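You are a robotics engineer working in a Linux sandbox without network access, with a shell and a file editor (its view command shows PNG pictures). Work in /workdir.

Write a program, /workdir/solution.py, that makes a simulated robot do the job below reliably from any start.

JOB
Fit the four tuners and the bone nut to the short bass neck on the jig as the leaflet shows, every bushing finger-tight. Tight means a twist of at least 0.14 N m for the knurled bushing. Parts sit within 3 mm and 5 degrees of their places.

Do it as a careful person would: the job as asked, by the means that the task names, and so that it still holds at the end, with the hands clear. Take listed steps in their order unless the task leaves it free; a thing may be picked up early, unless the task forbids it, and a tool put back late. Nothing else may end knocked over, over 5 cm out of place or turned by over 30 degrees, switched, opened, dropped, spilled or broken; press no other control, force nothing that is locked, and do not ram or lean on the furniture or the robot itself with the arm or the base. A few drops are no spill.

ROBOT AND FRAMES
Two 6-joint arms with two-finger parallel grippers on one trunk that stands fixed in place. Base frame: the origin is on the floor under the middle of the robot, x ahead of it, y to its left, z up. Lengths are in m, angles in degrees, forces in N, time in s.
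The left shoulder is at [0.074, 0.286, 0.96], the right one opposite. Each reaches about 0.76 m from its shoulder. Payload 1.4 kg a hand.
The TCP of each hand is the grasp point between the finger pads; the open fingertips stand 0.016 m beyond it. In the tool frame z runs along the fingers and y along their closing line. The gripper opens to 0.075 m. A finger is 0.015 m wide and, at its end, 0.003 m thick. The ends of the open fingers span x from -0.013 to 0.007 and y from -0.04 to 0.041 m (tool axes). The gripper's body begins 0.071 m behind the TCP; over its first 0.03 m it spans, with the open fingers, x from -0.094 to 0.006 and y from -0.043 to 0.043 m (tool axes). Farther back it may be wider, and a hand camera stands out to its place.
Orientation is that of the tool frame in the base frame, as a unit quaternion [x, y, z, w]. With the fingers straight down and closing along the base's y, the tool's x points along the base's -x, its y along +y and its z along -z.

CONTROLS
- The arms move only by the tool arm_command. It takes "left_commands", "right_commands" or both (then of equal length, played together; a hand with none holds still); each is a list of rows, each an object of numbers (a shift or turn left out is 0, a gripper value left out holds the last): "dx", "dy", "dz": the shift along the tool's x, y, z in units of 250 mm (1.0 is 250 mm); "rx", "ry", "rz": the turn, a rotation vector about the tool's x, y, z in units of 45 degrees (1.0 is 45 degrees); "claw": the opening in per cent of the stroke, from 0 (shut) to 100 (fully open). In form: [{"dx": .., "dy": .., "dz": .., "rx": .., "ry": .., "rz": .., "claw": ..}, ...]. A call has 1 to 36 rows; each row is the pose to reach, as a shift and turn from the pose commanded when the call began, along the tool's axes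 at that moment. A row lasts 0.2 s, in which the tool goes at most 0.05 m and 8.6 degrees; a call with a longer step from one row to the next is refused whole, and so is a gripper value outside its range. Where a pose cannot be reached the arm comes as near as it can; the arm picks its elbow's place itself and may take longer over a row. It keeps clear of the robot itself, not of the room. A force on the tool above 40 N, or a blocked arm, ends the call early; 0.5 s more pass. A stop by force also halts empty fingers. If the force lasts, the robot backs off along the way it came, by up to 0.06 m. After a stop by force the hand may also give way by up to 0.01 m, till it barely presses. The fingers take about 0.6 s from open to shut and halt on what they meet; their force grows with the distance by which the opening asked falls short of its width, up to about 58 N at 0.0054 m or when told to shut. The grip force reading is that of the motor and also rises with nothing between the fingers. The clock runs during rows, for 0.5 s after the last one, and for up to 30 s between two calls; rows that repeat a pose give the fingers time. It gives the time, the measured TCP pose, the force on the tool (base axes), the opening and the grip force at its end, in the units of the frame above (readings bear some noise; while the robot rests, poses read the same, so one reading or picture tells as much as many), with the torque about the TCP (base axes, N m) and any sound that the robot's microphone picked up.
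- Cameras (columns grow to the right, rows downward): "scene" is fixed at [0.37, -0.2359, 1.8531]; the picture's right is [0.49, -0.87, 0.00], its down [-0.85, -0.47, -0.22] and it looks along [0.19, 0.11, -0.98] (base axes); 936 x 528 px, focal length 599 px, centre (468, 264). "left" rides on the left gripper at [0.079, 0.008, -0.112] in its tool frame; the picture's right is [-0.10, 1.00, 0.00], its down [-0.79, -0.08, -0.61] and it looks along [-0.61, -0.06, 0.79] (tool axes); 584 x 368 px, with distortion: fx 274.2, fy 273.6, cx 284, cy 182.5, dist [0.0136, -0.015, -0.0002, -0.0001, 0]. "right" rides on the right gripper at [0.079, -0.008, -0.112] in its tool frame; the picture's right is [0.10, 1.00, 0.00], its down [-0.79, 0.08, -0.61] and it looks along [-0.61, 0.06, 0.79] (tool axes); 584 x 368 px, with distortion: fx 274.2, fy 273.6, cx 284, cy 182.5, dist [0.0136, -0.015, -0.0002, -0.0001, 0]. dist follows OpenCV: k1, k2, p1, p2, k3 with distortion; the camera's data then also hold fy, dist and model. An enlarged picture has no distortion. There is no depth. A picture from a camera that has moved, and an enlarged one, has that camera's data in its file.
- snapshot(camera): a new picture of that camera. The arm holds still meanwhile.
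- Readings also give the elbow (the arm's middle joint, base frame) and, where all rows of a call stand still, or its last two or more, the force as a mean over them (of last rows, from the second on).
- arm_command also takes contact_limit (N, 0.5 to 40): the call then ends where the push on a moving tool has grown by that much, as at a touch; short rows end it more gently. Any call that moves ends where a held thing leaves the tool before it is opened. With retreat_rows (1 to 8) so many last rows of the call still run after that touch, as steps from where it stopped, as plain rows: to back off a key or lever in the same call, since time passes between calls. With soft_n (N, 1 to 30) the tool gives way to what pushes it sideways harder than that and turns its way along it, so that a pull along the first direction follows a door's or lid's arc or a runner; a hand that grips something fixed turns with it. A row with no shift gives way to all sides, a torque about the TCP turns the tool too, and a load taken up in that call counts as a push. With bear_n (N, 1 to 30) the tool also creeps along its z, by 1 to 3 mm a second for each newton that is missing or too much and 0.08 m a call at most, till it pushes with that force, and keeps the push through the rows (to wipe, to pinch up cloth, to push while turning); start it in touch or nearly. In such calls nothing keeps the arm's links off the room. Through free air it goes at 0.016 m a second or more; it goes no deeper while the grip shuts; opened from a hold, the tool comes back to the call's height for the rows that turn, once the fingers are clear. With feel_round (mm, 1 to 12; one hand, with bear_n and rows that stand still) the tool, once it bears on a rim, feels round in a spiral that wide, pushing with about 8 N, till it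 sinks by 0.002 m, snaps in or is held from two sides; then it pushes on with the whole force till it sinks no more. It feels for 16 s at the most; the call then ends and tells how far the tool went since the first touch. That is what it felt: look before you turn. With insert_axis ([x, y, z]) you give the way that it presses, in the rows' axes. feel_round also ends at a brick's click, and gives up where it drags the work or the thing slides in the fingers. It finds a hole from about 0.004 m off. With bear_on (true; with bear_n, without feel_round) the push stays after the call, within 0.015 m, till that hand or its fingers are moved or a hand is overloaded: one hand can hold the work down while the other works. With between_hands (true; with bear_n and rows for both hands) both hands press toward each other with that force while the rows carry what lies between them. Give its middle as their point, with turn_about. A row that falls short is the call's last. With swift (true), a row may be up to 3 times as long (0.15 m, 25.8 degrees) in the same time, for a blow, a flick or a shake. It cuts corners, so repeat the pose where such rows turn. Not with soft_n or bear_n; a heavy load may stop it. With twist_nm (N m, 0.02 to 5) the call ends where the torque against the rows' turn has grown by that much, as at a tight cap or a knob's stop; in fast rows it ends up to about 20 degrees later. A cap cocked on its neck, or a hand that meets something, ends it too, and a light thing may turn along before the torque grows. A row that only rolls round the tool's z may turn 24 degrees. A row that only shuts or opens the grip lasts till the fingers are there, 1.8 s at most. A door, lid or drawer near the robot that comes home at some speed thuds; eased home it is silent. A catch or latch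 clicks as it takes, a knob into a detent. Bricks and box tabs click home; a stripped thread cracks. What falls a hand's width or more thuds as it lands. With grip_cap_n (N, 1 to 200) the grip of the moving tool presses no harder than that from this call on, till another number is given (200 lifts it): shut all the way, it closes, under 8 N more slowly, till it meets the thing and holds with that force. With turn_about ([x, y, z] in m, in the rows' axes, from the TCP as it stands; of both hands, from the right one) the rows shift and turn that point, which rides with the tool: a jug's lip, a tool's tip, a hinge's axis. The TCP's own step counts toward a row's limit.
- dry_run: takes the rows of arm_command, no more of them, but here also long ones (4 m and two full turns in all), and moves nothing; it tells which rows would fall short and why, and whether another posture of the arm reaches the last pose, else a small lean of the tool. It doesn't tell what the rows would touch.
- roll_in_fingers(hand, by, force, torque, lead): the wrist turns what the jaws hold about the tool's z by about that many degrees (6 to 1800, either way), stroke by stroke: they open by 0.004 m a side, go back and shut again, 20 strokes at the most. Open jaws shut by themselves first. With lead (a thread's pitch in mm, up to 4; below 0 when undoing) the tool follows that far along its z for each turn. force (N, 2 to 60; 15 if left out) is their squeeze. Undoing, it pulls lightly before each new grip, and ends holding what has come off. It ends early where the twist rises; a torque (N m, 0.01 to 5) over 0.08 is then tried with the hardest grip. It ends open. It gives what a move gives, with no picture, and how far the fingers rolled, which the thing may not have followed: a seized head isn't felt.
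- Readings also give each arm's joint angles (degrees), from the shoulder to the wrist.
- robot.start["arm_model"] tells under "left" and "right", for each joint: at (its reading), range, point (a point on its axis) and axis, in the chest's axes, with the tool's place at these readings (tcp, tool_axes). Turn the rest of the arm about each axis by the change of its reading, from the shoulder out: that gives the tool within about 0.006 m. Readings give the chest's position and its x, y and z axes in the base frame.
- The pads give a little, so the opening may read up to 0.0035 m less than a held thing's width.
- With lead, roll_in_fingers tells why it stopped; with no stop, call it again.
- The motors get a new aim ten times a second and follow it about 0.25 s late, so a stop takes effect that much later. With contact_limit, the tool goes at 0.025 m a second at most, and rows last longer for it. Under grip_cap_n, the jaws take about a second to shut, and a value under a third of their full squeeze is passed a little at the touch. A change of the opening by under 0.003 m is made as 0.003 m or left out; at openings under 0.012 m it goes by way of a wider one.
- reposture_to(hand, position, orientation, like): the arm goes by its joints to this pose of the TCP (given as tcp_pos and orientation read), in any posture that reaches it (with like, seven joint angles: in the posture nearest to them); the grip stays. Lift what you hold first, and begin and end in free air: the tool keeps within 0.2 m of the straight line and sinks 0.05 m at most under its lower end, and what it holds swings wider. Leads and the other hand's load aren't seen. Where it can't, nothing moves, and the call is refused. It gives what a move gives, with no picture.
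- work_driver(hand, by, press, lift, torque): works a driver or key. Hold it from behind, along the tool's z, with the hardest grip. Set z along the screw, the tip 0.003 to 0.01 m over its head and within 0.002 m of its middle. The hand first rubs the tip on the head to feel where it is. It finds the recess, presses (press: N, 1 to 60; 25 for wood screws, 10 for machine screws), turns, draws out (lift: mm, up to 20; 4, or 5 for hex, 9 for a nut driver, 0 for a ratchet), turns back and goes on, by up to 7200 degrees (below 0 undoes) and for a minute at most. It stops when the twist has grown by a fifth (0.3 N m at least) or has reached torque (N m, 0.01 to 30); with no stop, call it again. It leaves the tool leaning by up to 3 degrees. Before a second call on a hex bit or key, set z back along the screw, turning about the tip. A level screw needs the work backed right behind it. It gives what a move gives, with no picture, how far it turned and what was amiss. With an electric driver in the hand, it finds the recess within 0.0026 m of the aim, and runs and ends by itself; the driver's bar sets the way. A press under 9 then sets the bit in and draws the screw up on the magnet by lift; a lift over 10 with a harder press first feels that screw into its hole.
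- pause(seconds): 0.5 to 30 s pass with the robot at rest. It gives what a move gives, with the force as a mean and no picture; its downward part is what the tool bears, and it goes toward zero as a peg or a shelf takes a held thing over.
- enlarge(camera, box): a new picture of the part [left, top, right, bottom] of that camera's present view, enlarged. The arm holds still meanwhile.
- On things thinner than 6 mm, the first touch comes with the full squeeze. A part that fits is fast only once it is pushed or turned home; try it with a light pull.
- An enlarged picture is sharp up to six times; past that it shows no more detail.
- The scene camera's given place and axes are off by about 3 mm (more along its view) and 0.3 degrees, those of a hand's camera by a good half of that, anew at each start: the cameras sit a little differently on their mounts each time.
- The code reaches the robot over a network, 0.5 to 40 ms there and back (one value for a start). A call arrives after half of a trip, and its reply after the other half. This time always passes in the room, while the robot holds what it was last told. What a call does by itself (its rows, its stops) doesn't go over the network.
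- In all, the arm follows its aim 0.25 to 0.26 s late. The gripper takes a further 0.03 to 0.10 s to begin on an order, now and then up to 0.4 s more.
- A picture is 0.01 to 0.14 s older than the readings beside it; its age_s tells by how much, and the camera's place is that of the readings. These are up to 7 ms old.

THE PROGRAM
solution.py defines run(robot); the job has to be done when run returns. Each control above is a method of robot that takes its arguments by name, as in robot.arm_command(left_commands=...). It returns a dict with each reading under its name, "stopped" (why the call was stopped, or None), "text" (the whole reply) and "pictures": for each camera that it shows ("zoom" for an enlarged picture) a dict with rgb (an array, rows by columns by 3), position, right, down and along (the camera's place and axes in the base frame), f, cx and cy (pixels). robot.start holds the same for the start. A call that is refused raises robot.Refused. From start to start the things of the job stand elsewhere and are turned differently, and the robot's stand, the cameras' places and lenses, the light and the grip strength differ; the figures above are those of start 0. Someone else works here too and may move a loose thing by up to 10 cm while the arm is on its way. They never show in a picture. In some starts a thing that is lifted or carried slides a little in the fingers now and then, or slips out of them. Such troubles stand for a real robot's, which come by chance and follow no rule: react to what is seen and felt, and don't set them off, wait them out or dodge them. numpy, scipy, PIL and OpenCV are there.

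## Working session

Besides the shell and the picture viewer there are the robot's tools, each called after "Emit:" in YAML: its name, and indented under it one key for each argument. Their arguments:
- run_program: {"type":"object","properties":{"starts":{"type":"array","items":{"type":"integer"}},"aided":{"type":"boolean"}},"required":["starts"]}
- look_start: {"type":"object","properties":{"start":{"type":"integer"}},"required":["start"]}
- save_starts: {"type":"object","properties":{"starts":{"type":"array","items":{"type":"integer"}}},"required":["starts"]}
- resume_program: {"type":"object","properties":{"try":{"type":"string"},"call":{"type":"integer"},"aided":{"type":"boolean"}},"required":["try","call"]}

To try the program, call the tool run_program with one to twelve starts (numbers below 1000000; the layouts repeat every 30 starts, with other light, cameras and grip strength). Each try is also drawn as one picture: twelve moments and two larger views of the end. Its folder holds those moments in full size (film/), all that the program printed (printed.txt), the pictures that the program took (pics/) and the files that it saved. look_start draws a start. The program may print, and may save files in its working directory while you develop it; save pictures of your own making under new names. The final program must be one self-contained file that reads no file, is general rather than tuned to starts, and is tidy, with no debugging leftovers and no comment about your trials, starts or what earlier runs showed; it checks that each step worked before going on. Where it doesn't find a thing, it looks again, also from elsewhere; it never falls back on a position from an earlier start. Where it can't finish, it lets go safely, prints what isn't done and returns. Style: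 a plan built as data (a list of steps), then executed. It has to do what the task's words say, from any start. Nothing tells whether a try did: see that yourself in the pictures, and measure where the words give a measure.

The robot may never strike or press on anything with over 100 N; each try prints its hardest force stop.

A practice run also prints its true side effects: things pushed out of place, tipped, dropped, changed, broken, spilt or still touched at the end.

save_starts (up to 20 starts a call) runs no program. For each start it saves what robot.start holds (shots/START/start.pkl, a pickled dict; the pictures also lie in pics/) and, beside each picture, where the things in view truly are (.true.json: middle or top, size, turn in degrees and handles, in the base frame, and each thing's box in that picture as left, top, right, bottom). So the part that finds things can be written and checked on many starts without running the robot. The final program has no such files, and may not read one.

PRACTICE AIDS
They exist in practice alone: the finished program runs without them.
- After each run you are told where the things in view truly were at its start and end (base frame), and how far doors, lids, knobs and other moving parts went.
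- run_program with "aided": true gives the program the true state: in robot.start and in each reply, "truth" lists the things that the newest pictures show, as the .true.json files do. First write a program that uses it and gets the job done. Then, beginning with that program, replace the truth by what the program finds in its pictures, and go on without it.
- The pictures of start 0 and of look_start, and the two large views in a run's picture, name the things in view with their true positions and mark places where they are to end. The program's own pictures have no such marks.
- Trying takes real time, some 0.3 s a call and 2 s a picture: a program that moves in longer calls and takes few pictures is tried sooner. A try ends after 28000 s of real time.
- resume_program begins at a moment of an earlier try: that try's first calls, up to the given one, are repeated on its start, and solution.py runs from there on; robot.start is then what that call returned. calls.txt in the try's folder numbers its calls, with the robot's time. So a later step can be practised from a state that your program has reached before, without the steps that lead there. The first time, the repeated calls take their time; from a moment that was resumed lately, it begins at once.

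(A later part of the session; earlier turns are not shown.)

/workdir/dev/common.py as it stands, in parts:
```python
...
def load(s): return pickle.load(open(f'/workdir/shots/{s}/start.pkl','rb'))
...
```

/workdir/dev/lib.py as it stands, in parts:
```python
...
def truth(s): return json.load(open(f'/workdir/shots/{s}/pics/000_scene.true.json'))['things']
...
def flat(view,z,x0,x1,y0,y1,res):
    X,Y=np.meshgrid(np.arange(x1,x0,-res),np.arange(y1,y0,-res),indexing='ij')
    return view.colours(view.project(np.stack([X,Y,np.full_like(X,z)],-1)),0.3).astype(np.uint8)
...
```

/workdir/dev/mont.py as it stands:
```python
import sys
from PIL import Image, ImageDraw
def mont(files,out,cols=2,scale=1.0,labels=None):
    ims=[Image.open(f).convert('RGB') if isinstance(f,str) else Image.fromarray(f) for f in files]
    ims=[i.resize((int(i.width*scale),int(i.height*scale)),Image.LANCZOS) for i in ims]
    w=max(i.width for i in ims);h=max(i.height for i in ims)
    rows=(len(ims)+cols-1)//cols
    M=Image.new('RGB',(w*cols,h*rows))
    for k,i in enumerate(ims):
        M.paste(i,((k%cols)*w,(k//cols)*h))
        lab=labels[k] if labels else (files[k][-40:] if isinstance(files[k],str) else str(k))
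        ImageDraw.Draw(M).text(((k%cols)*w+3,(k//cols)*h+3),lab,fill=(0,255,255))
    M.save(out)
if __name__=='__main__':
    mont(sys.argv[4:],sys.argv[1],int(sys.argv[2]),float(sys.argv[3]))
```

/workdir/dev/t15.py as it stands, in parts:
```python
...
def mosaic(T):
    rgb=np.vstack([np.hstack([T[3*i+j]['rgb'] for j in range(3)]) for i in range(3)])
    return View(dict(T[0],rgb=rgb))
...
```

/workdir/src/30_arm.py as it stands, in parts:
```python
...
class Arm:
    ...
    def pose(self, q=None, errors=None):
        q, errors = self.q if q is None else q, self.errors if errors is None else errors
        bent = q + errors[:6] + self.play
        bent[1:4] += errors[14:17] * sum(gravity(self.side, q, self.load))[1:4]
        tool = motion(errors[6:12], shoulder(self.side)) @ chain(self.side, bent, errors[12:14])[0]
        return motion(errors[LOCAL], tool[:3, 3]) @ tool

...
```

```bash
cd /workdir && cat src/30_arm.py; cat dev/lib.py dev/build.py dev/t15.py
```

```text
# ---------------------------------------------------------------- the arms (joints in degrees)

UPPER_ARM, FOREARM, CRANK, WRIST, HAND, TCP_OFFSET = 0.264, 0.2522, 13.76, 0.0739, 0.1664, 0.044
LIMITS = np.array([[-148, -88, CRANK + 6, -88, 2, -118], [173, 118, 175, 88, 178, 118]])
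FOLDED = np.array([-80.0, -20, 115, 70, 90, 0])
STIFFNESS = np.array([80.0, 80, 80, 10, 10, 10]) * DEG
BACKLASH = np.array([0.11, 0.06, 0.01, 0.02, 0.09, 0.05])
SCATTER = np.array([0.12, 0.22, 0.4, 0.25, 0.15, 0.14])
LEAST_STEP = np.array([0.15, 0.25, 0.35, 0.2, 0.15, 0.15])
JOINT_SETS = [np.flatnonzero(chosen) for chosen in itertools.product((0, 1), repeat=6)][1:]
STROKE = 0.075

# What the filter learns: joint offsets, the shoulder's pose, two link lengths, the give of three
# joints under gravity, and a rest that holds only near the present posture.
ERROR_START = np.r_[np.zeros(14), 0.07, 0.0, 0.2, np.zeros(6)]
ERROR_SPREAD = np.r_[1.2, 0.8, 0.8, 1.2, 2.5, 2.5, spread(7, 2, 0.5, 0.1), 1.5 * MM, 1.5 * MM,
                     0.04, 0.1, 0.2, spread(0.8, 0.8, 0.17, 0.17)]
LOCAL = slice(17, 23)


def shoulder(side):
    return np.array([0.06, -0.3 * side, 0.96])


def chain(side, q, longer=(0.0, 0.0)):
    """The tool's pose, and each joint's axis with a point on it; side is 1 for the right arm."""
    swing = shift(*shoulder(side)) @ turn("z", side * q[0])
    pitches = np.array([q[1], q[1] + q[2] - CRANK, q[1] + q[2] + q[3]]) * DEG
    lengths = np.array([UPPER_ARM + longer[0], FOREARM + longer[1], WRIST])
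    local = np.zeros((6, 3))
    local[2:5, 0], local[2:5, 2] = (lengths * np.sin(pitches)).cumsum(), (lengths * np.cos(pitches)).cumsum()
    local[1:, 0] += 0.02
    local[5] = local[4]
    wrist = swing @ shift(*local[4]) @ turn("y", pitches[2] / DEG) @ turn("x", side * (q[4] - 90))
    axes = np.array([(0, 0, side), *[swing[:3, 1]] * 3, side * wrist[:3, 0], side * wrist[:3, 2]])
    return wrist @ turn("z", side * q[5]) @ shift(TCP_OFFSET, 0, HAND), axes, apply(swing, local)


def joints_for(side, pose):
    """The joint angles for a pose of the tool; the elbow comes out straight where it is too far."""
    wrist = apply(pose, (-TCP_OFFSET, 0, -HAND)) - shoulder(side)
    swing = np.arctan2(wrist[1], wrist[0]) / DEG
    local = turn("z", -swing) @ pose
    across, pitch = np.arcsin(np.clip(-local[1, 2], -1, 1)), np.arctan2(local[0, 2], local[2, 2]) % (2 * np.pi)
    roll = heading(turn("x", -across / DEG) @ turn("y", -pitch / DEG) @ local)
    out, up = np.hypot(*wrist[:2]) - 0.02 - WRIST * np.sin(pitch), wrist[2] - WRIST * np.cos(pitch)
    bend = np.arccos(np.clip((out ** 2 + up ** 2 - UPPER_ARM ** 2 - FOREARM ** 2)
                             / (2 * UPPER_ARM * FOREARM), -1, 1))
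    lift = np.arctan2(out, up) - np.arctan2(FOREARM * np.sin(bend), UPPER_ARM + FOREARM * np.cos(bend))
    return np.array([side * swing, lift / DEG, bend / DEG + CRANK, (pitch - lift - bend) / DEG - CRANK,
                     side * across / DEG + 90, side * roll])


def jacobian(side, q, point):
    """The shift of a point in the base frame, and the turn, for one degree of each joint."""
    _, axes, points = chain(side, q)
    return np.vstack([np.cross(axes, point - points).T, axes.T]) * DEG


def gravity(side, q, load=(0.0, (0, 0, 0))):
    """The torques on the joints from the arm's own weight, and from a load (kg, place in tool axes)."""
    tool, axes, points = chain(side, q)
    places = np.vstack([points[2:5], apply(tool, [(-0.041, 0, -0.11), load[1]])])
    lever = places[:, None] - points
    torques = 9.81 * (axes[:, 1] * lever[..., 0] - axes[:, 0] * lever[..., 1])
    carried = np.arange(6) <= np.array([[1], [2], [3], [5]])
    return np.array([1.1, 0.68, 0.22, 1.0]) @ (torques[:4] * carried), load[0] * torques[4]


def room(q):
    """How many degrees the joints keep from their limits."""
    return min((q - LIMITS[0]).min(), (LIMITS[1] - q).min())


class Arm:
    """One arm: where it truly is, and moves that allow for its friction.

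    q holds the joints' readings and aim what they were last told.  pose() gives the hand's place
    among the things, as learned from pictures.
    """

    def __init__(self, robot, name):
        self.robot, self.name, self.side = robot, name, 1 if name == "right" else -1
        self.errors, self.doubt = ERROR_START.copy(), np.diag(ERROR_SPREAD ** 2)
        self.q = self.aim = self.mount = self.held = self.grip = None
        self.play, self.bias, self.bias_doubt = np.zeros(6), np.zeros(6), np.full(6, 0.01)
        self.load = (0.0, (0, 0, 0))
        self.read(robot.start)
        self.last_seen_at = self.q

    def read(self, reply):
        q = np.delete(reply[self.name + "_joint angles"], 2)
        tool = chain(self.side, q)[0]
        slope = jacobian(self.side, q, tool[:3, 3])[:3]
        q = q + slope.T @ np.linalg.solve(slope @ slope.T + 1.2e-5 * np.eye(3),
                                          reply[self.name + "_tcp_pos"] - tool[:3, 3])
        if self.q is not None:
            step = q - self.q
            self.play = np.clip(self.play - step * (np.abs(step) > 0.07), -BACKLASH, BACKLASH)
        self.q, self.width = q, reply[self.name + "_grip_width"]
        if self.held:
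            self.held.pose = self.pose() @ self.grip

    # ---- where the hand is

    def pose(self, q=None, errors=None):
        q, errors = self.q if q is None else q, self.errors if errors is None else errors
        bent = q + errors[:6] + self.play
        bent[1:4] += errors[14:17] * sum(gravity(self.side, q, self.load))[1:4]
        tool = motion(errors[6:12], shoulder(self.side)) @ chain(self.side, bent, errors[12:14])[0]
        return motion(errors[LOCAL], tool[:3, 3]) @ tool

    def solve(self, pose, rounds=3):
        """The readings at which the hand is at that pose."""
        q = joints_for(self.side, pose)
        for _ in range(rounds):
            q = joints_for(self.side, chain(self.side, q)[0] @ inverse(self.pose(q)) @ pose)
        return q

    def eye(self):
        """The camera's pose, how it depends on the errors, and its covariance."""
        fade = np.ones(len(self.errors))
        fade[LOCAL] = np.exp(-np.sqrt(np.sum((self.q - self.last_seen_at) ** 2) + 9) / 50)
        self.last_seen_at = self.q
        self.errors = ERROR_START + fade * (self.errors - ERROR_START)
        self.doubt = self.doubt * np.outer(fade, fade) + np.diag((1 - fade ** 2) * ERROR_SPREAD ** 2)
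        eye = self.pose() @ self.mount
        slope = np.stack([gap(self.pose(errors=self.errors + 0.01 * step) @ self.mount, eye) / (0.01 * step.sum())
                          for step in np.diag(ERROR_SPREAD)], 1)
        return eye, slope, slope @ self.doubt @ slope.T

    def learn(self, slope, miss, information):
        """Takes in how far the camera was found from where it was thought to be."""
        noise = slope @ self.doubt @ slope.T + np.diag(spread(0.25, 0.25, 0.05, 0.05) ** 2)
        gain = self.doubt @ slope.T @ information @ np.linalg.inv(noise @ information + np.eye(6))
        self.errors = self.errors + gain @ miss
        self.doubt = self.doubt - gain @ slope @ self.doubt
        if self.held:
            self.held.pose = self.pose() @ self.grip

    # ---- moves

    def aim_for(self, q, way):
        """What to tell the joints so that they come to rest at q, each going the given way or not at all."""
        own, load = gravity(self.side, q, self.load)
        torque = np.abs(own + load)
        ahead = np.array([0.22, 0.25, 0.6, 0.42, 0.6, 0.5]) + np.array([0, 0.085, 0, 0.42, 0.4, 0]) * torque
        behind = np.array([0.22, 0.0, 0.82, 0.35, 0.6, 0.5]) + np.array([0, 0.148, 0, 0.62, 0.4, 0]) * torque
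        return q + self.bias - load / STIFFNESS + (ahead - behind) / 2 + way * (ahead + behind) / 2

    def send(self, aims, width=None, hold=2, pace=1.0, **options):
        """Goes through the aims, in as many rows as the limits of a row ask for."""
        poses, last = [chain(self.side, self.aim)[0]], self.aim
        for aim in aims:
            aim = np.clip(aim, *LIMITS)
            for count in itertools.count(1):
                steps = [chain(self.side, q)[0] for q in np.linspace(last, aim, count + 1)]
                gaps = np.array([gap(b, a) for a, b in zip(steps, steps[1:])]).reshape(-1, 2, 3)
                if (np.linalg.norm(gaps, axis=2) < pace * np.array([0.049, 8.4 * DEG])).all():
                    break
            poses, last = poses + steps[1:], aim
        poses += poses[-1:] * hold
        self.aim = last
        for first in range(0, len(poses) - 1, 36):
            rows = []
            for pose in poses[first + 1:first + 37]:
                twist = gap(inverse(poses[first]) @ pose, np.eye(4)) / np.repeat([0.25, 45 * DEG], 3)
                rows.append(dict(zip(("dx", "dy", "dz", "rx", "ry", "rz"), twist.tolist())))
                if width is not None:
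                    rows[-1]["claw"] = float(np.clip(100 * width / STROKE, 0, 100))
            reply = self.robot.arm_command(**{self.name + "_commands": rows}, **options)
            self.read(reply)
            if reply["stopped"]:
                self.aim = None
                raise Setback(f"the {self.name} arm was stopped: {reply['stopped']}")

    def reposture(self, q):
        """Goes to a posture by the robot's own means, after which its aim is known again."""
        tool = chain(self.side, q)[0]
        self.read(self.robot.reposture_to(
            hand=self.name, position=tool[:3, 3].tolist(), like=np.insert(q, 2, 0).tolist(),
            orientation=Rotation.from_matrix(tool[:3, :3]).as_quat().tolist()))
        self.aim = np.array(q, float)

    def aims_along(self, path):
        aims = []
        for start, end in zip([self.q] + list(path), path):
            way = np.sign(end - start) * (np.abs(end - start) > LEAST_STEP / 2)
            if np.abs(end - start).max() > 6:
                aims.append(self.aim_for(start + (end - start) * 3 / np.abs(end - start).max(), way))
            aims.append(self.aim_for(end, way))
        return aims

    def follow(self, path, **options):
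        """Goes through the postures of a path."""
        self.send(self.aims_along(path), **options)

    def step(self, change):
        """Turns some joints a little and leaves the others stuck."""
        way = np.sign(change)
        goal = self.q + (self.play + change + way * BACKLASH) * np.abs(way)
        aim = self.aim_for(goal, way)
        further = way * (self.aim - aim) + 0.18
        self.send([aim + way * further.clip(0)])
        gain = np.abs(way) * self.bias_doubt / (self.bias_doubt + SCATTER ** 2)
        self.bias += gain * (goal + way * further.clip(0) - self.q).clip(-2, 2)
        self.bias_doubt = (1 - gain) * self.bias_doubt + 0.02 * SCATTER ** 2

    def miss(self, target, point=(0, 0, 0)):
        return gap(target @ shift(*point), self.pose() @ shift(*point))

    def settle(self, target, tolerance, point=(0, 0, 0), tries=8):
        """Trims the hand's pose, by the joints that land most exactly, till a point of it is in place."""
        for _ in range(tries):
            miss = self.miss(target, point) / tolerance
            if np.abs(miss).max() < 1:
                return True
            slope = jacobian(self.side, self.q, apply(chain(self.side, self.q)[0], point)) / tolerance[:, None]
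            options = []
            for joints in JOINT_SETS:
                some, change = slope[:, joints], np.zeros(6)
                change[joints] = np.linalg.solve(some.T @ some + 0.02 * np.eye(len(joints)), some.T @ miss)
                change[joints] = np.copysign(np.abs(change).clip(LEAST_STEP, 6), change)[joints]
                rest = np.abs(miss - slope @ change)
                options.append((4 * np.sum((rest - 0.5).clip(0) ** 2) + 0.3 * rest @ rest
                                + 0.15 * np.sum((some * SCATTER[joints]) ** 2), change))
            self.step(min(options, key=lambda option: option[0])[1])
        return np.abs(self.miss(target, point) / tolerance).max() < 1

    def dip(self, depth):
        """The change of the joints that lowers the hand by the shoulder alone."""
        change = np.zeros(6)
        change[1] = -depth / jacobian(self.side, self.q, chain(self.side, self.q)[0][:3, 3])[2, 1]
        return change

    def fingers(self, width, hold=3, **options):
        self.send([self.aim], width, hold, **options)
import glob,pickle,json,time,sys
for _f in sorted(glob.glob('/workdir/src/*.py')): exec(compile(open(_f).read(),_f,'exec'))
from PIL import Image
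from mont import mont
np.set_printoptions(linewidth=200,suppress=True,precision=2)
def truth(s): return json.load(open(f'/workdir/shots/{s}/pics/000_scene.true.json'))['things']
def overlay(view,things,others=(),k=1,crop=None,flip=False,spacing=4):
    im=view.rgb.clip(0,255).astype(np.uint8)
    im=cv2.resize(im,None,fx=k,fy=k,interpolation=cv2.INTER_CUBIC)
    e=Edges(view,list(things),list(others),spacing)
    if len(e.points):
        f,c=e.offsets(np.eye(4),2)
        for p,ff,cc in zip(view.project(e.points),f,c):
            col=(0,255,0) if cc>0.3 and abs(ff)<1 else (255,0,0) if cc>0.3 else (0,80,255)
            x,y=int(p[0]*k),int(p[1]*k); im[max(y-(k>1),0):y+1,max(x-(k>1),0):x+1]=col
    if crop is not None: im=im[crop[1]*k:crop[3]*k,crop[0]*k:crop[2]*k]
    return np.ascontiguousarray(im[::-1,::-1] if flip else im)
def flat(view,z,x0,x1,y0,y1,res):
    X,Y=np.meshgrid(np.arange(x1,x0,-res),np.arange(y1,y0,-res),indexing='ij')
    return view.colours(view.project(np.stack([X,Y,np.full_like(X,z)],-1)),0.3).astype(np.uint8)
def from_truth(T):
    out=[]
    for t in T:
        c=t['centre'];n=t['name'];y=t['yaw']
        if n=='short bass neck': out.append(Thing('neck',standing(c[0],c[1],y+90)@shift(0.0175,0.2645)))
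        if n=='bass tuner': out.append(Thing('tuner',standing(c[0],c[1],y+90)@shift(-0.0205)))
        if n=='washer': out.append(Thing('washer',standing(c[0],c[1],0,0.015)))
        if n=='knurled bushing': out.append(Thing('bushing',standing(c[0],c[1])))
        if n=='bone nut': out.append(Thing('nut',standing(c[0],c[1],y+90)))
    w=[t for t in out if t.kind=='washer']
    out.append(Thing('rest',standing(*w[0].place[:2],np.degrees(np.arctan2(*(w[0].place-w[-1].place)[[1,0]]))-90)))
    return out
BENCHT=Thing('bench',standing(0.6,0))
import glob,sys
s=''.join(open(f).read().rstrip('\n')+'\n\n\n' for f in sorted(glob.glob('/workdir/src/*.py')))
for extra in sys.argv[1:]: s+=open(extra).read()+'\n\n'
open('/workdir/solution.py','w').write(s.rstrip('\n')+'\n')
compile(s,'solution.py','exec');print('built',s.count('\n'),'lines')
from lib import *
def mosaic(T):
    rgb=np.vstack([np.hstack([T[3*i+j]['rgb'] for j in range(3)]) for i in range(3)])
    return View(dict(T[0],rgb=rgb))
LOOKS={"jig":(22,(-1,0,0),range(-12,13,3),2,1),
 "neck":(24,(.8,.55,-.3),range(-42,43,3),3,1),
 "rest":(6,(-.6,-.6,-.4),range(-45,46,3),3,1),
 "tuner":(12,(-.3,.2,.9),range(0,360,10),8,4),
 "nut":(NUT_HIGH,(0,.4,.9),range(0,180,10),5,1),
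 "bushing":(BUSHING_HIGH,(.35,0,-1),[0],8,4),
 "washer":(17,(-1,0,1),[0],8,4)}
REG=((0.28,-0.68),(0.80,0.66))
if __name__=='__main__':
  for s in map(int,sys.argv[1:]):
    T=pickle.load(open(f'../runs/009_start{s}/tiles.pkl','rb'));v=mosaic(T)
    TR=from_truth(truth(s));W=[];print('\n',s,end=': ')
    for kind,(top,hue,yaws,cnt,n) in LOOKS.items():
        t0=time.time()
        C=likely_poses(v,Thing(kind,standing(0,0,0,RIDGE*MM*(kind=='washer'))),top,hue,yaws,REG)
        if W:
            tree=cKDTree(np.concatenate([w.skin() for w in W if not(kind=='washer' and w.kind=='rest')])[:,:2]);C=[c for c in C if tree.query(c[0][:2,3])[0]>0.005]
        C=C[:cnt];t1=time.time();out=[];new=[]
        for pose,sc in C:
            t=Thing(kind,pose);st=(1.5*DEG if kind in('jig','neck','rest') else 6*DEG)*(len(yaws)>1)
            f=best_fit([v],[t],W+[GROUND],t.place,spread(5,0,0,5*(len(yaws)>1)),grid(t.place,np.eye(3),[.003,.003,0,0,0,st],[.001,.001,0,0,0,st/3+1e-9]),1.5,2)
            t=t.moved(f.move);d=min([np.linalg.norm(t.place-o.place) for o in TR if o.kind==kind]+[9])
            out.append((d<0.012,sc,f.quality));new.append((f.quality,t))
        W+=[t for q,t in sorted(new,key=lambda a:-a[0])[:n]]
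        o=np.array(out);tr=o[o[:,0]>0] if kind!='jig' else o[:1];fa=o[o[:,0]==0] if kind!='jig' else o[1:]
        print(kind[:3],len(tr),*('%d'%(100*x) for x in tr[:,1:].min(0,initial=9)),'v',*('%d'%(100*x) for x in (fa[(fa[:,1]*fa[:,2]).argmax(),1:] if len(fa) else ())),end=' | ')
```

View /workdir/start0/pics/000_scene.png

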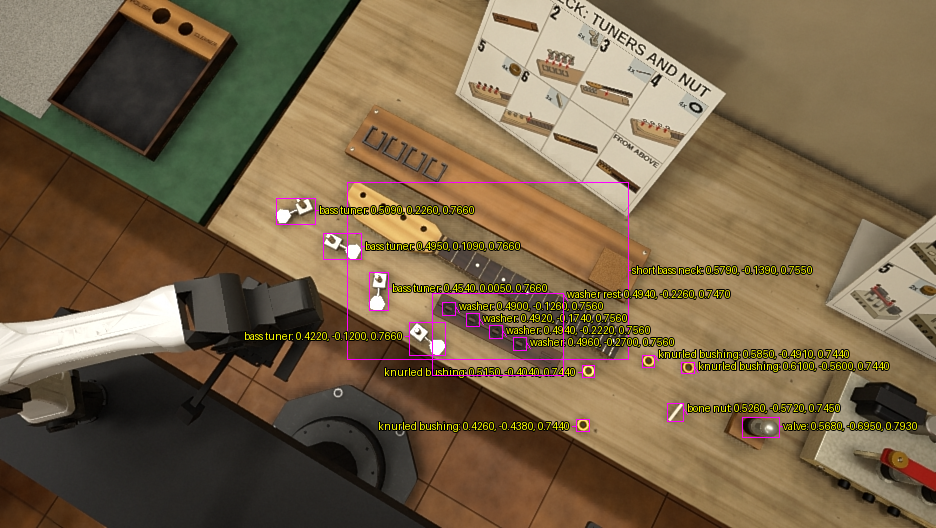

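```bash
cd /workdir && cat dev/t11.py dev/t12.py dev/t13.py dev/t17.py dev/mock.py dev/mont.py; python -c "
import json
for t in json.load(open('shots/0/pics/000_scene.true.json'))['things']: print(t)
" | cut -c1-260; ls runs
```

```text
from lib import *
import kin
from kin import Rz,Ry,Rx,L1,L2,L3,L4,OFF,TX,SG
def chain(h,q):
    q=np.radians(q);s=SG[h];A=[];Pn=[]
    p=kin.base(h);A.append([0,0,s]);Pn.append(p)
    R=Rz(s*q[0]);p=p+R@[0.02,0,0];A.append(R[:,1]);Pn.append(p)
    R=R@Ry(q[1]);p=p+R@[0,0,L1];A.append(R[:,1]);Pn.append(p)
    R=R@Ry(q[2]);p=p+R@Ry(-OFF)@[0,0,L2];A.append(R[:,1]);Pn.append(p)
    R=R@Ry(q[3]);p=p+R@[0,0,L3];A.append(s*R[:,0]);Pn.append(p)
    R=R@Rx(s*(q[4]-np.pi/2));A.append(s*R[:,2]);Pn.append(p);R=R@Rz(s*q[5])
    return np.array(A,float),np.array(Pn),p+R@[TX,0,L4],R
def torques(h,q):
    A,Pn,t,R=chain(h,q)
    ms=[(1,(Pn[1]+Pn[2])/2,1.3),(2,(Pn[2]+Pn[3])/2,0.9),(3,(Pn[3]+Pn[4])/2,0.45),(4,Pn[4]+R@[0,0,.02],0.4),(5,Pn[4]+R@[0.005,0,.08],0.6)]
    return np.array([sum(A[j]@np.cross(c-Pn[j],[0,0,-9.81*m]) for k,c,m in ms if k>=j) for j in range(6)])
if __name__=='__main__':
  for s in (9,14,3):
    D=pickle.load(open(f'/tmp/poses{s}.pkl','rb'))
    for h in ('left','right'):
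        d=[o for o in D if o['h']==h]
        for opt in ('base','back','flex'):
            rows=[];ys=[];Ws=[]
            for o in d:
                A,Pn,t,R=chain(h,o['q']);e=o['eye']
                J=np.vstack([np.cross(A,e-Pn).T,A.T])*DEG
                y=gap(o['M']@shift(*apply(inverse(o['M']),e)),shift(*apply(inverse(o['M']),e)))
                Z=np.zeros((3,3));mount=np.block([[R*MM,Z],[Z,R*DEG]])
                sk=np.cross(np.eye(3),e-[.5,.2,.75]).T
                world=np.block([[np.eye(3)*MM,sk*DEG],[Z,np.eye(3)*DEG]])
                sg=np.sign(o['qc']-o['q']);tau=torques(h,o['q'])
                rows.append(np.hstack([J,J*sg,J*tau,mount,world]));ys.append(y)
                Ws.append(np.linalg.inv(np.linalg.inv(o['info']+1e-3*np.eye(6))+np.diag([.0003]*3+[.0005]*3)**2))
            sd=np.r_[[3]*6,[1e-4 if opt=='base' else .5]*6,[.5 if opt=='flex' else 1e-4]*6,[1]*3,[.15]*3,[4,4,1,.1,.1,.3]]
            A=sum(r.T@w@r for r,w in zip(rows,Ws))+np.diag(sd**-2.);b=sum(r.T@w@y for r,w,y in zip(rows,Ws,ys));x=np.linalg.solve(A,b)
            res=np.array([y-r@x for r,y in zip(rows,ys)])
            tcp=np.array([r[:3]+np.cross(r[3:],o['T'][:3,3]-o['eye']) for r,o in zip(res,d)])
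            print(s,h[0],opt,'tcp rms',tcp.std(0)/MM,'rot',res[:,3:].std(0)/DEG)
        print('   off',x[:6],'back',x[6:12],'\n   flex',x[12:18],'mount',x[18:24],'world',x[24:])
from t11 import *
R=[]
for s in (9,14,3):
    LOG,QL=pickle.load(open(f'../runs/007_start{s}/log.pkl','rb'))
    prev={}
    for tag,h,qc,r in QL:
        q=np.array(r[h+'_joint angles'])[[0,1,3,4,5,6]]
        A,Pn,t,Rm=chain(h,q);J=np.vstack([np.cross(A,t-Pn).T,A.T])
        tau=J.T@np.r_[r[h+'_ft_force'],r[h+'_moment']]
        if h in prev: R.append((s,h,q,qc,tau,q-prev[h][0],torques(h,q),r['time_s']-prev[h][1]))
        prev[h]=(q,r['time_s'])
    if s==9: print({k:v for k,v in LOG[-1][2].items() if k!='rgb'})
lag=np.array([r[3]-r[2] for r in R]);tau=np.array([r[4] for r in R]);dq=np.array([r[5] for r in R]);g=np.array([r[6] for r in R]);S=np.array([r[0] for r in R]);H=np.array([r[1] for r in R])
for j in range(6):
    X=np.c_[tau[:,j],g[:,j],np.ones(len(R))];c=np.linalg.lstsq(X,lag[:,j],rcond=None)[0]
    print('j',j,'lag~tau,g,1',c,'kp %.1f'%(1/c[0]/DEG),'res %.2f'%(lag[:,j]-X@c).std())
for j in range(6):
  for s in (9,14,3):
   for h in ('left','right'):
    m=(np.abs(dq[:,j])>1.2)&(np.abs(dq[:,j])<6)&(np.abs(dq).max(1)<8)&(S==s)&(H==h)
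    sg=np.sign(dq[m,j]);X=np.c_[sg,np.ones(m.sum())];c=np.linalg.lstsq(X,lag[m,j],rcond=None)[0]
    print('%d%s %.2f %+.2f ±%.2f'%(s,h[0],*c,(lag[m,j]-X@c).std()),end=' | ')
  print()
from t11 import *
D=[o for s in(3,14,9) for o in pickle.load(open(f'../runs/008_start{s}/steps.pkl','rb'))]
A=lambda k:np.array([o[k] for o in D])
q,qc,d,q1,n=A('q'),A('qc'),A('d'),A('q1'),A('n');g=np.array([torques('left',x) for x in q]);post=np.arange(len(D))//75
print('creep',np.array([o['q2']-o['q1'] for o in D if o['q2'] is not None]).std(0))
for p in range(6): print('posture',p,q[post==p].mean(0),g[post==p].mean(0))
for j in range(6):
    print('joint',j,'idle moves: rms %.2f max %.2f'%((q1-q)[d[:,j]==0,j].std(),np.abs(q1-q)[d[:,j]==0,j].max()))
    for a in np.unique(np.abs(d[:,j]))[1:]:
        m=np.isclose(np.abs(d[:,j]),a);s=np.sign(d[:,j]);mv=np.abs(q1-q)[:,j]>0.15
        l=((qc-q1)[:,j]*s)
        print('  step %.2f moved %3d%%'%(a,100*mv[m].mean()),' + %.2f±%.2f'%(l[m&mv&(s>0)].mean(),l[m&mv&(s>0)].std()),' - %.2f±%.2f'%(l[m&mv&(s<0)].mean(),l[m&mv&(s<0)].std()),' n1 %.2f n3 %.2f'%(l[m&mv&(n==1)].mean(),l[m&mv&(n==3)].mean()))
    m=np.abs(d[:,j])>.5
    print('  by posture +',np.array([l[m&mv&(s>0)&(post==p)].mean() for p in range(6)]),' -',np.array([l[m&mv&(s<0)&(post==p)].mean() for p in range(6)]))
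from lib import *
import kin,t11
rng=np.random.default_rng(0)
for h,side in(('left',-1),('right',1)):
    q=np.array([20,30,80,20,70,30.])+rng.normal(size=6)*10
    T=chain(side,q)[0];P,R=kin.fk(h,q);print(np.abs(T[:3,3]-P).max(),np.abs(T[:3,:3]-R).max(),joints_for(side,T)-q,gravity(side,q)[0],t11.torques(h,q))
# reading consistency
E=[]
for s in (9,14,3):
    for tag,h,qc,r in pickle.load(open(f'../runs/007_start{s}/log.pkl','rb'))[1]:
        q=np.delete(r[h+'_joint angles'],2);side=1 if h=='right' else -1;T=chain(side,q)[0]
        sw=turn('z',side*q[0])[:3,:3];E.append(np.r_[sw.T@(r[h+'_tcp_pos']-T[:3,3])*1000,side])
E=np.array(E);print(E[E[:,3]>0].mean(0),E[E[:,3]<0].mean(0),E.std(0))
class R: start=pickle.load(open('../shots/0/start.pkl','rb'))
a=Arm(R,'left');t=time.time()
for i in range(100): a.solve(shift(.6,.3,.8)@turn('y',130))
print((time.time()-t)*10,'ms')
import sys,pickle,runpy,os,numpy as np
class Robot:
    Refused=RuntimeError
    def __init__(s,n): s.start=pickle.load(open(f'/workdir/shots/{n}/start.pkl','rb'));s.start['truth']=__import__('json').load(open(f'/workdir/shots/{n}/pics/000_scene.true.json'))['things']
    def __getattr__(s,n):
        def f(**k):
            r=dict(s.start);r['pictures']=dict(r['pictures'],zoom=r['pictures']['scene']);return r
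        return f
os.makedirs('/tmp/mock',exist_ok=True);os.chdir('/tmp/mock')
runpy.run_path('/workdir/solution.py')['run'](Robot(int(sys.argv[1])))
print('mock ok')
import sys
from PIL import Image, ImageDraw
def mont(files,out,cols=2,scale=1.0,labels=None):
    ims=[Image.open(f).convert('RGB') if isinstance(f,str) else Image.fromarray(f) for f in files]
    ims=[i.resize((int(i.width*scale),int(i.height*scale)),Image.LANCZOS) for i in ims]
    w=max(i.width for i in ims);h=max(i.height for i in ims)
    rows=(len(ims)+cols-1)//cols
    M=Image.new('RGB',(w*cols,h*rows))
    for k,i in enumerate(ims):
        M.paste(i,((k%cols)*w,(k//cols)*h))
        lab=labels[k] if labels else (files[k][-40:] if isinstance(files[k],str) else str(k))
        ImageDraw.Draw(M).text(((k%cols)*w+3,(k//cols)*h+3),lab,fill=(0,255,255))
    M.save(out)
if __name__=='__main__':
    mont(sys.argv[4:],sys.argv[1],int(sys.argv[2]),float(sys.argv[3]))
{'name': 'short bass neck', 'centre': [0.579, -0.139, 0.755], 'size': [0.583, 0.07, 0.029], 'yaw': -90.0, 'tilt': 0, 'foot_top_z': [0.74, 0.769], 'box': [347, 182, 628, 359]}
{'name': 'bone nut', 'centre': [0.526, -0.572, 0.745], 'size': [0.005, 0.038, 0.011], 'yaw': -102.0, 'tilt': 0, 'foot_top_z': [0.74, 0.751], 'box': [667, 403, 683, 421]}
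{'name': 'bass tuner', 'centre': [0.454, 0.005, 0.766], 'size': [0.029, 0.07, 0.052], 'yaw': 114.0, 'tilt': 0, 'foot_top_z': [0.74, 0.792], 'box': [369, 272, 388, 310]}
{'name': 'washer', 'centre': [0.49, -0.126, 0.756], 'size': [0.024, 0.024, 0.002], 'yaw': -88.0, 'tilt': 0, 'foot_top_z': [0.755, 0.757], 'box': [442, 302, 455, 315]}
{'name': 'bass tuner', 'centre': [0.495, 0.109, 0.766], 'size': [0.029, 0.07, 0.052], 'yaw': -177.0, 'tilt': 0, 'foot_top_z': [0.74, 0.792], 'box': [323, 233, 361, 259]}
{'name': 'washer', 'centre': [0.492, -0.174, 0.756], 'size': [0.024, 0.024, 0.002], 'yaw': -88.0, 'tilt': 0, 'foot_top_z': [0.755, 0.757], 'box': [466, 313, 479, 326]}
{'name': 'bass tuner', 'centre': [0.509, 0.226, 0.766], 'size': [0.029, 0.07, 0.052], 'yaw': 55.0, 'tilt': 0, 'foot_top_z': [0.74, 0.792], 'box': [276, 198, 315, 224]}
{'name': 'washer', 'centre': [0.494, -0.222, 0.756], 'size': [0.024, 0.024, 0.002], 'yaw': -88.0, 'tilt': 0, 'foot_top_z': [0.755, 0.757], 'box': [489, 325, 502, 338]}
{'name': 'bass tuner', 'centre': [0.422, -0.12, 0.766], 'size': [0.029, 0.07, 0.052], 'yaw': 171.0, 'tilt': 0, 'foot_top_z': [0.74, 0.792], 'box': [409, 322, 445, 355]}
{'name': 'washer', 'centre': [0.496, -0.27, 0.756], 'size': [0.024, 0.024, 0.002], 'yaw': -88.0, 'tilt': 0, 'foot_top_z': [0.755, 0.757], 'box': [513, 337, 526, 350]}
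{'name': 'knurled bushing', 'centre': [0.61, -0.56, 0.744], 'size': [0.021, 0.021, 0.009], 'yaw': -7.0, 'tilt': 0, 'foot_top_z': [0.74, 0.749], 'box': [681, 362, 694, 373]}
{'name': 'knurled bushing', 'centre': [0.426, -0.438, 0.744], 'size': [0.021, 0.021, 0.009], 'yaw': -102.0, 'tilt': 0, 'foot_top_z': [0.74, 0.749], 'box': [576, 419, 589, 431]}
{'name': 'knurled bushing', 'centre': [0.515, -0.404, 0.744], 'size': [0.021, 0.021, 0.009], 'yaw': 174.0, 'tilt': 0, 'foot_top_z': [0.74, 0.749], 'box': [582, 365, 594, 377]}
{'name': 'knurled bushing', 'centre': [0.585, -0.491, 0.744], 'size': [0.021, 0.021, 0.009], 'yaw': -39.0, 'tilt': 0, 'foot_top_z': [0.74, 0.749], 'box': [642, 355, 654, 367]}
{'name': 'washer rest', 'centre': [0.494, -0.226, 0.747], 'size': [0.25, 0.044, 0.015], 'yaw': -88.0, 'tilt': 0, 'foot_top_z': [0.74, 0.755], 'box': [432, 293, 563, 375]}
{'name': 'valve', 'centre': [0.568, -0.695, 0.793], 'size': [0.032, 0.032, 0.091], 'yaw': -90.0, 'tilt': 0, 'foot_top_z': [0.748, 0.838], 'box': [742, 417, 779, 437]}
001_start0
003_start0
004_start9
005_start14
006_start14
007_start14
007_start3
007_start9
008_start14
008_start3
008_start9
009_start0
009_start1
009_start10
009_start11
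009_start14
009_start2
009_start3
009_start4
009_start5
009_start6
009_start7
009_start8
```

```bash
cd /workdir/dev && cat > t18.py <<'E'
from t15 import *
ims=[]
for s in (0,1,3,4,7,14):
    v=mosaic(pickle.load(open(f'../runs/009_start{s}/tiles.pkl','rb')))
    c=[t for t in truth(s) if t['name']=='valve'][0];print(s,c['centre'],c['size'],c['yaw'],v.pose[:3,3])
    x,y=c['centre'][:2]
    im=flat(v,0.748,x-.15,x+.2,y-.25,y+.1,0.001)
    cv2.drawMarker(im,(100,200),(255,0,0),0,6);ims.append(im)
mont(ims,'/tmp/a.png',3)
E
python t18.py
```

```text
0 [0.568, -0.695, 0.793] [0.032, 0.032, 0.091] -90.0 [ 0.37 -0.24  1.85]
1 [0.518, -0.445, 0.793] [0.032, 0.032, 0.091] -90.0 [0.09 0.29 2.12]
3 [0.468, -0.445, 0.793] [0.032, 0.032, 0.091] -90.0 [0.09 0.08 2.19]Traceback (most recent call last):
  File "/workdir/dev/t18.py", line 5, in <module>
    c=[t for t in truth(s) if t['name']=='valve'][0];print(s,c['centre'],c['size'],c['yaw'],v.pose[:3,3])
      ~~~~~~~~~~~~~~~~~~~~~~~~~~~~~~~~~~~~~~~~~~~^^^
IndexError: list index out of range
```

View /tmp/a.png

```text
The path /tmp/a.png does not exist. Please provide a valid path.
```

```bash
cd /workdir/dev && cat > t18.py <<'E'
from t15 import *
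ims=[]
for s in range(20):
    T=truth(s);c=[t['centre'][:2] for t in T if t['name']=='valve']
    print(s,c,'min y',min(t['centre'][1] for t in T if t['name']!='valve'),{t['name'] for t in T}-{'valve','washer','short bass neck','bone nut','bass tuner','knurled bushing','washer rest'},end=' | ')
for s in (0,1,3,4,7,14):
    v=mosaic(pickle.load(open(f'../runs/009_start{s}/tiles.pkl','rb')))
    im=flat(v,0.748,.3,.9,-.9,-.2,0.002);ims.append(im)
mont(ims,'/tmp/a.png',3)
E
python t18.py
```

```text
0 [[0.568, -0.695]] min y -0.572 set() | 1 [[0.518, -0.445]] min y -0.254 set() | 2 [[0.518, -0.495]] min y -0.332 set() | 3 [[0.468, -0.445]] min y -0.445 {'valve holder'} | 4 [] min y -0.355 set() | 5 [[0.518, -0.445]] min y -0.296 set() | 6 [[0.568, -0.495]] min y -0.27 set() | 7 [] min y -0.277 set() | 8 [] min y -0.356 set() | 9 [[0.568, -0.595]] min y -0.474 set() | 10 [] min y -0.316 set() | 11 [[0.568, -0.545]] min y -0.401 set() | 12 [[0.568, -0.445]] min y -0.445 {'valve holder'} | 13 [[0.468, -0.495]] min y -0.495 {'valve holder'} | 14 [] min y -0.321 set() | 15 [[0.568, -0.445]] min y -0.445 {'valve holder'} | 16 [[0.468, -0.395]] min y -0.395 {'valve holder'} | 17 [[0.568, -0.495]] min y -0.298 set() | 18 [[0.568, -0.545]] min y -0.399 set() | 19 [] min y -0.319 set() | 
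```

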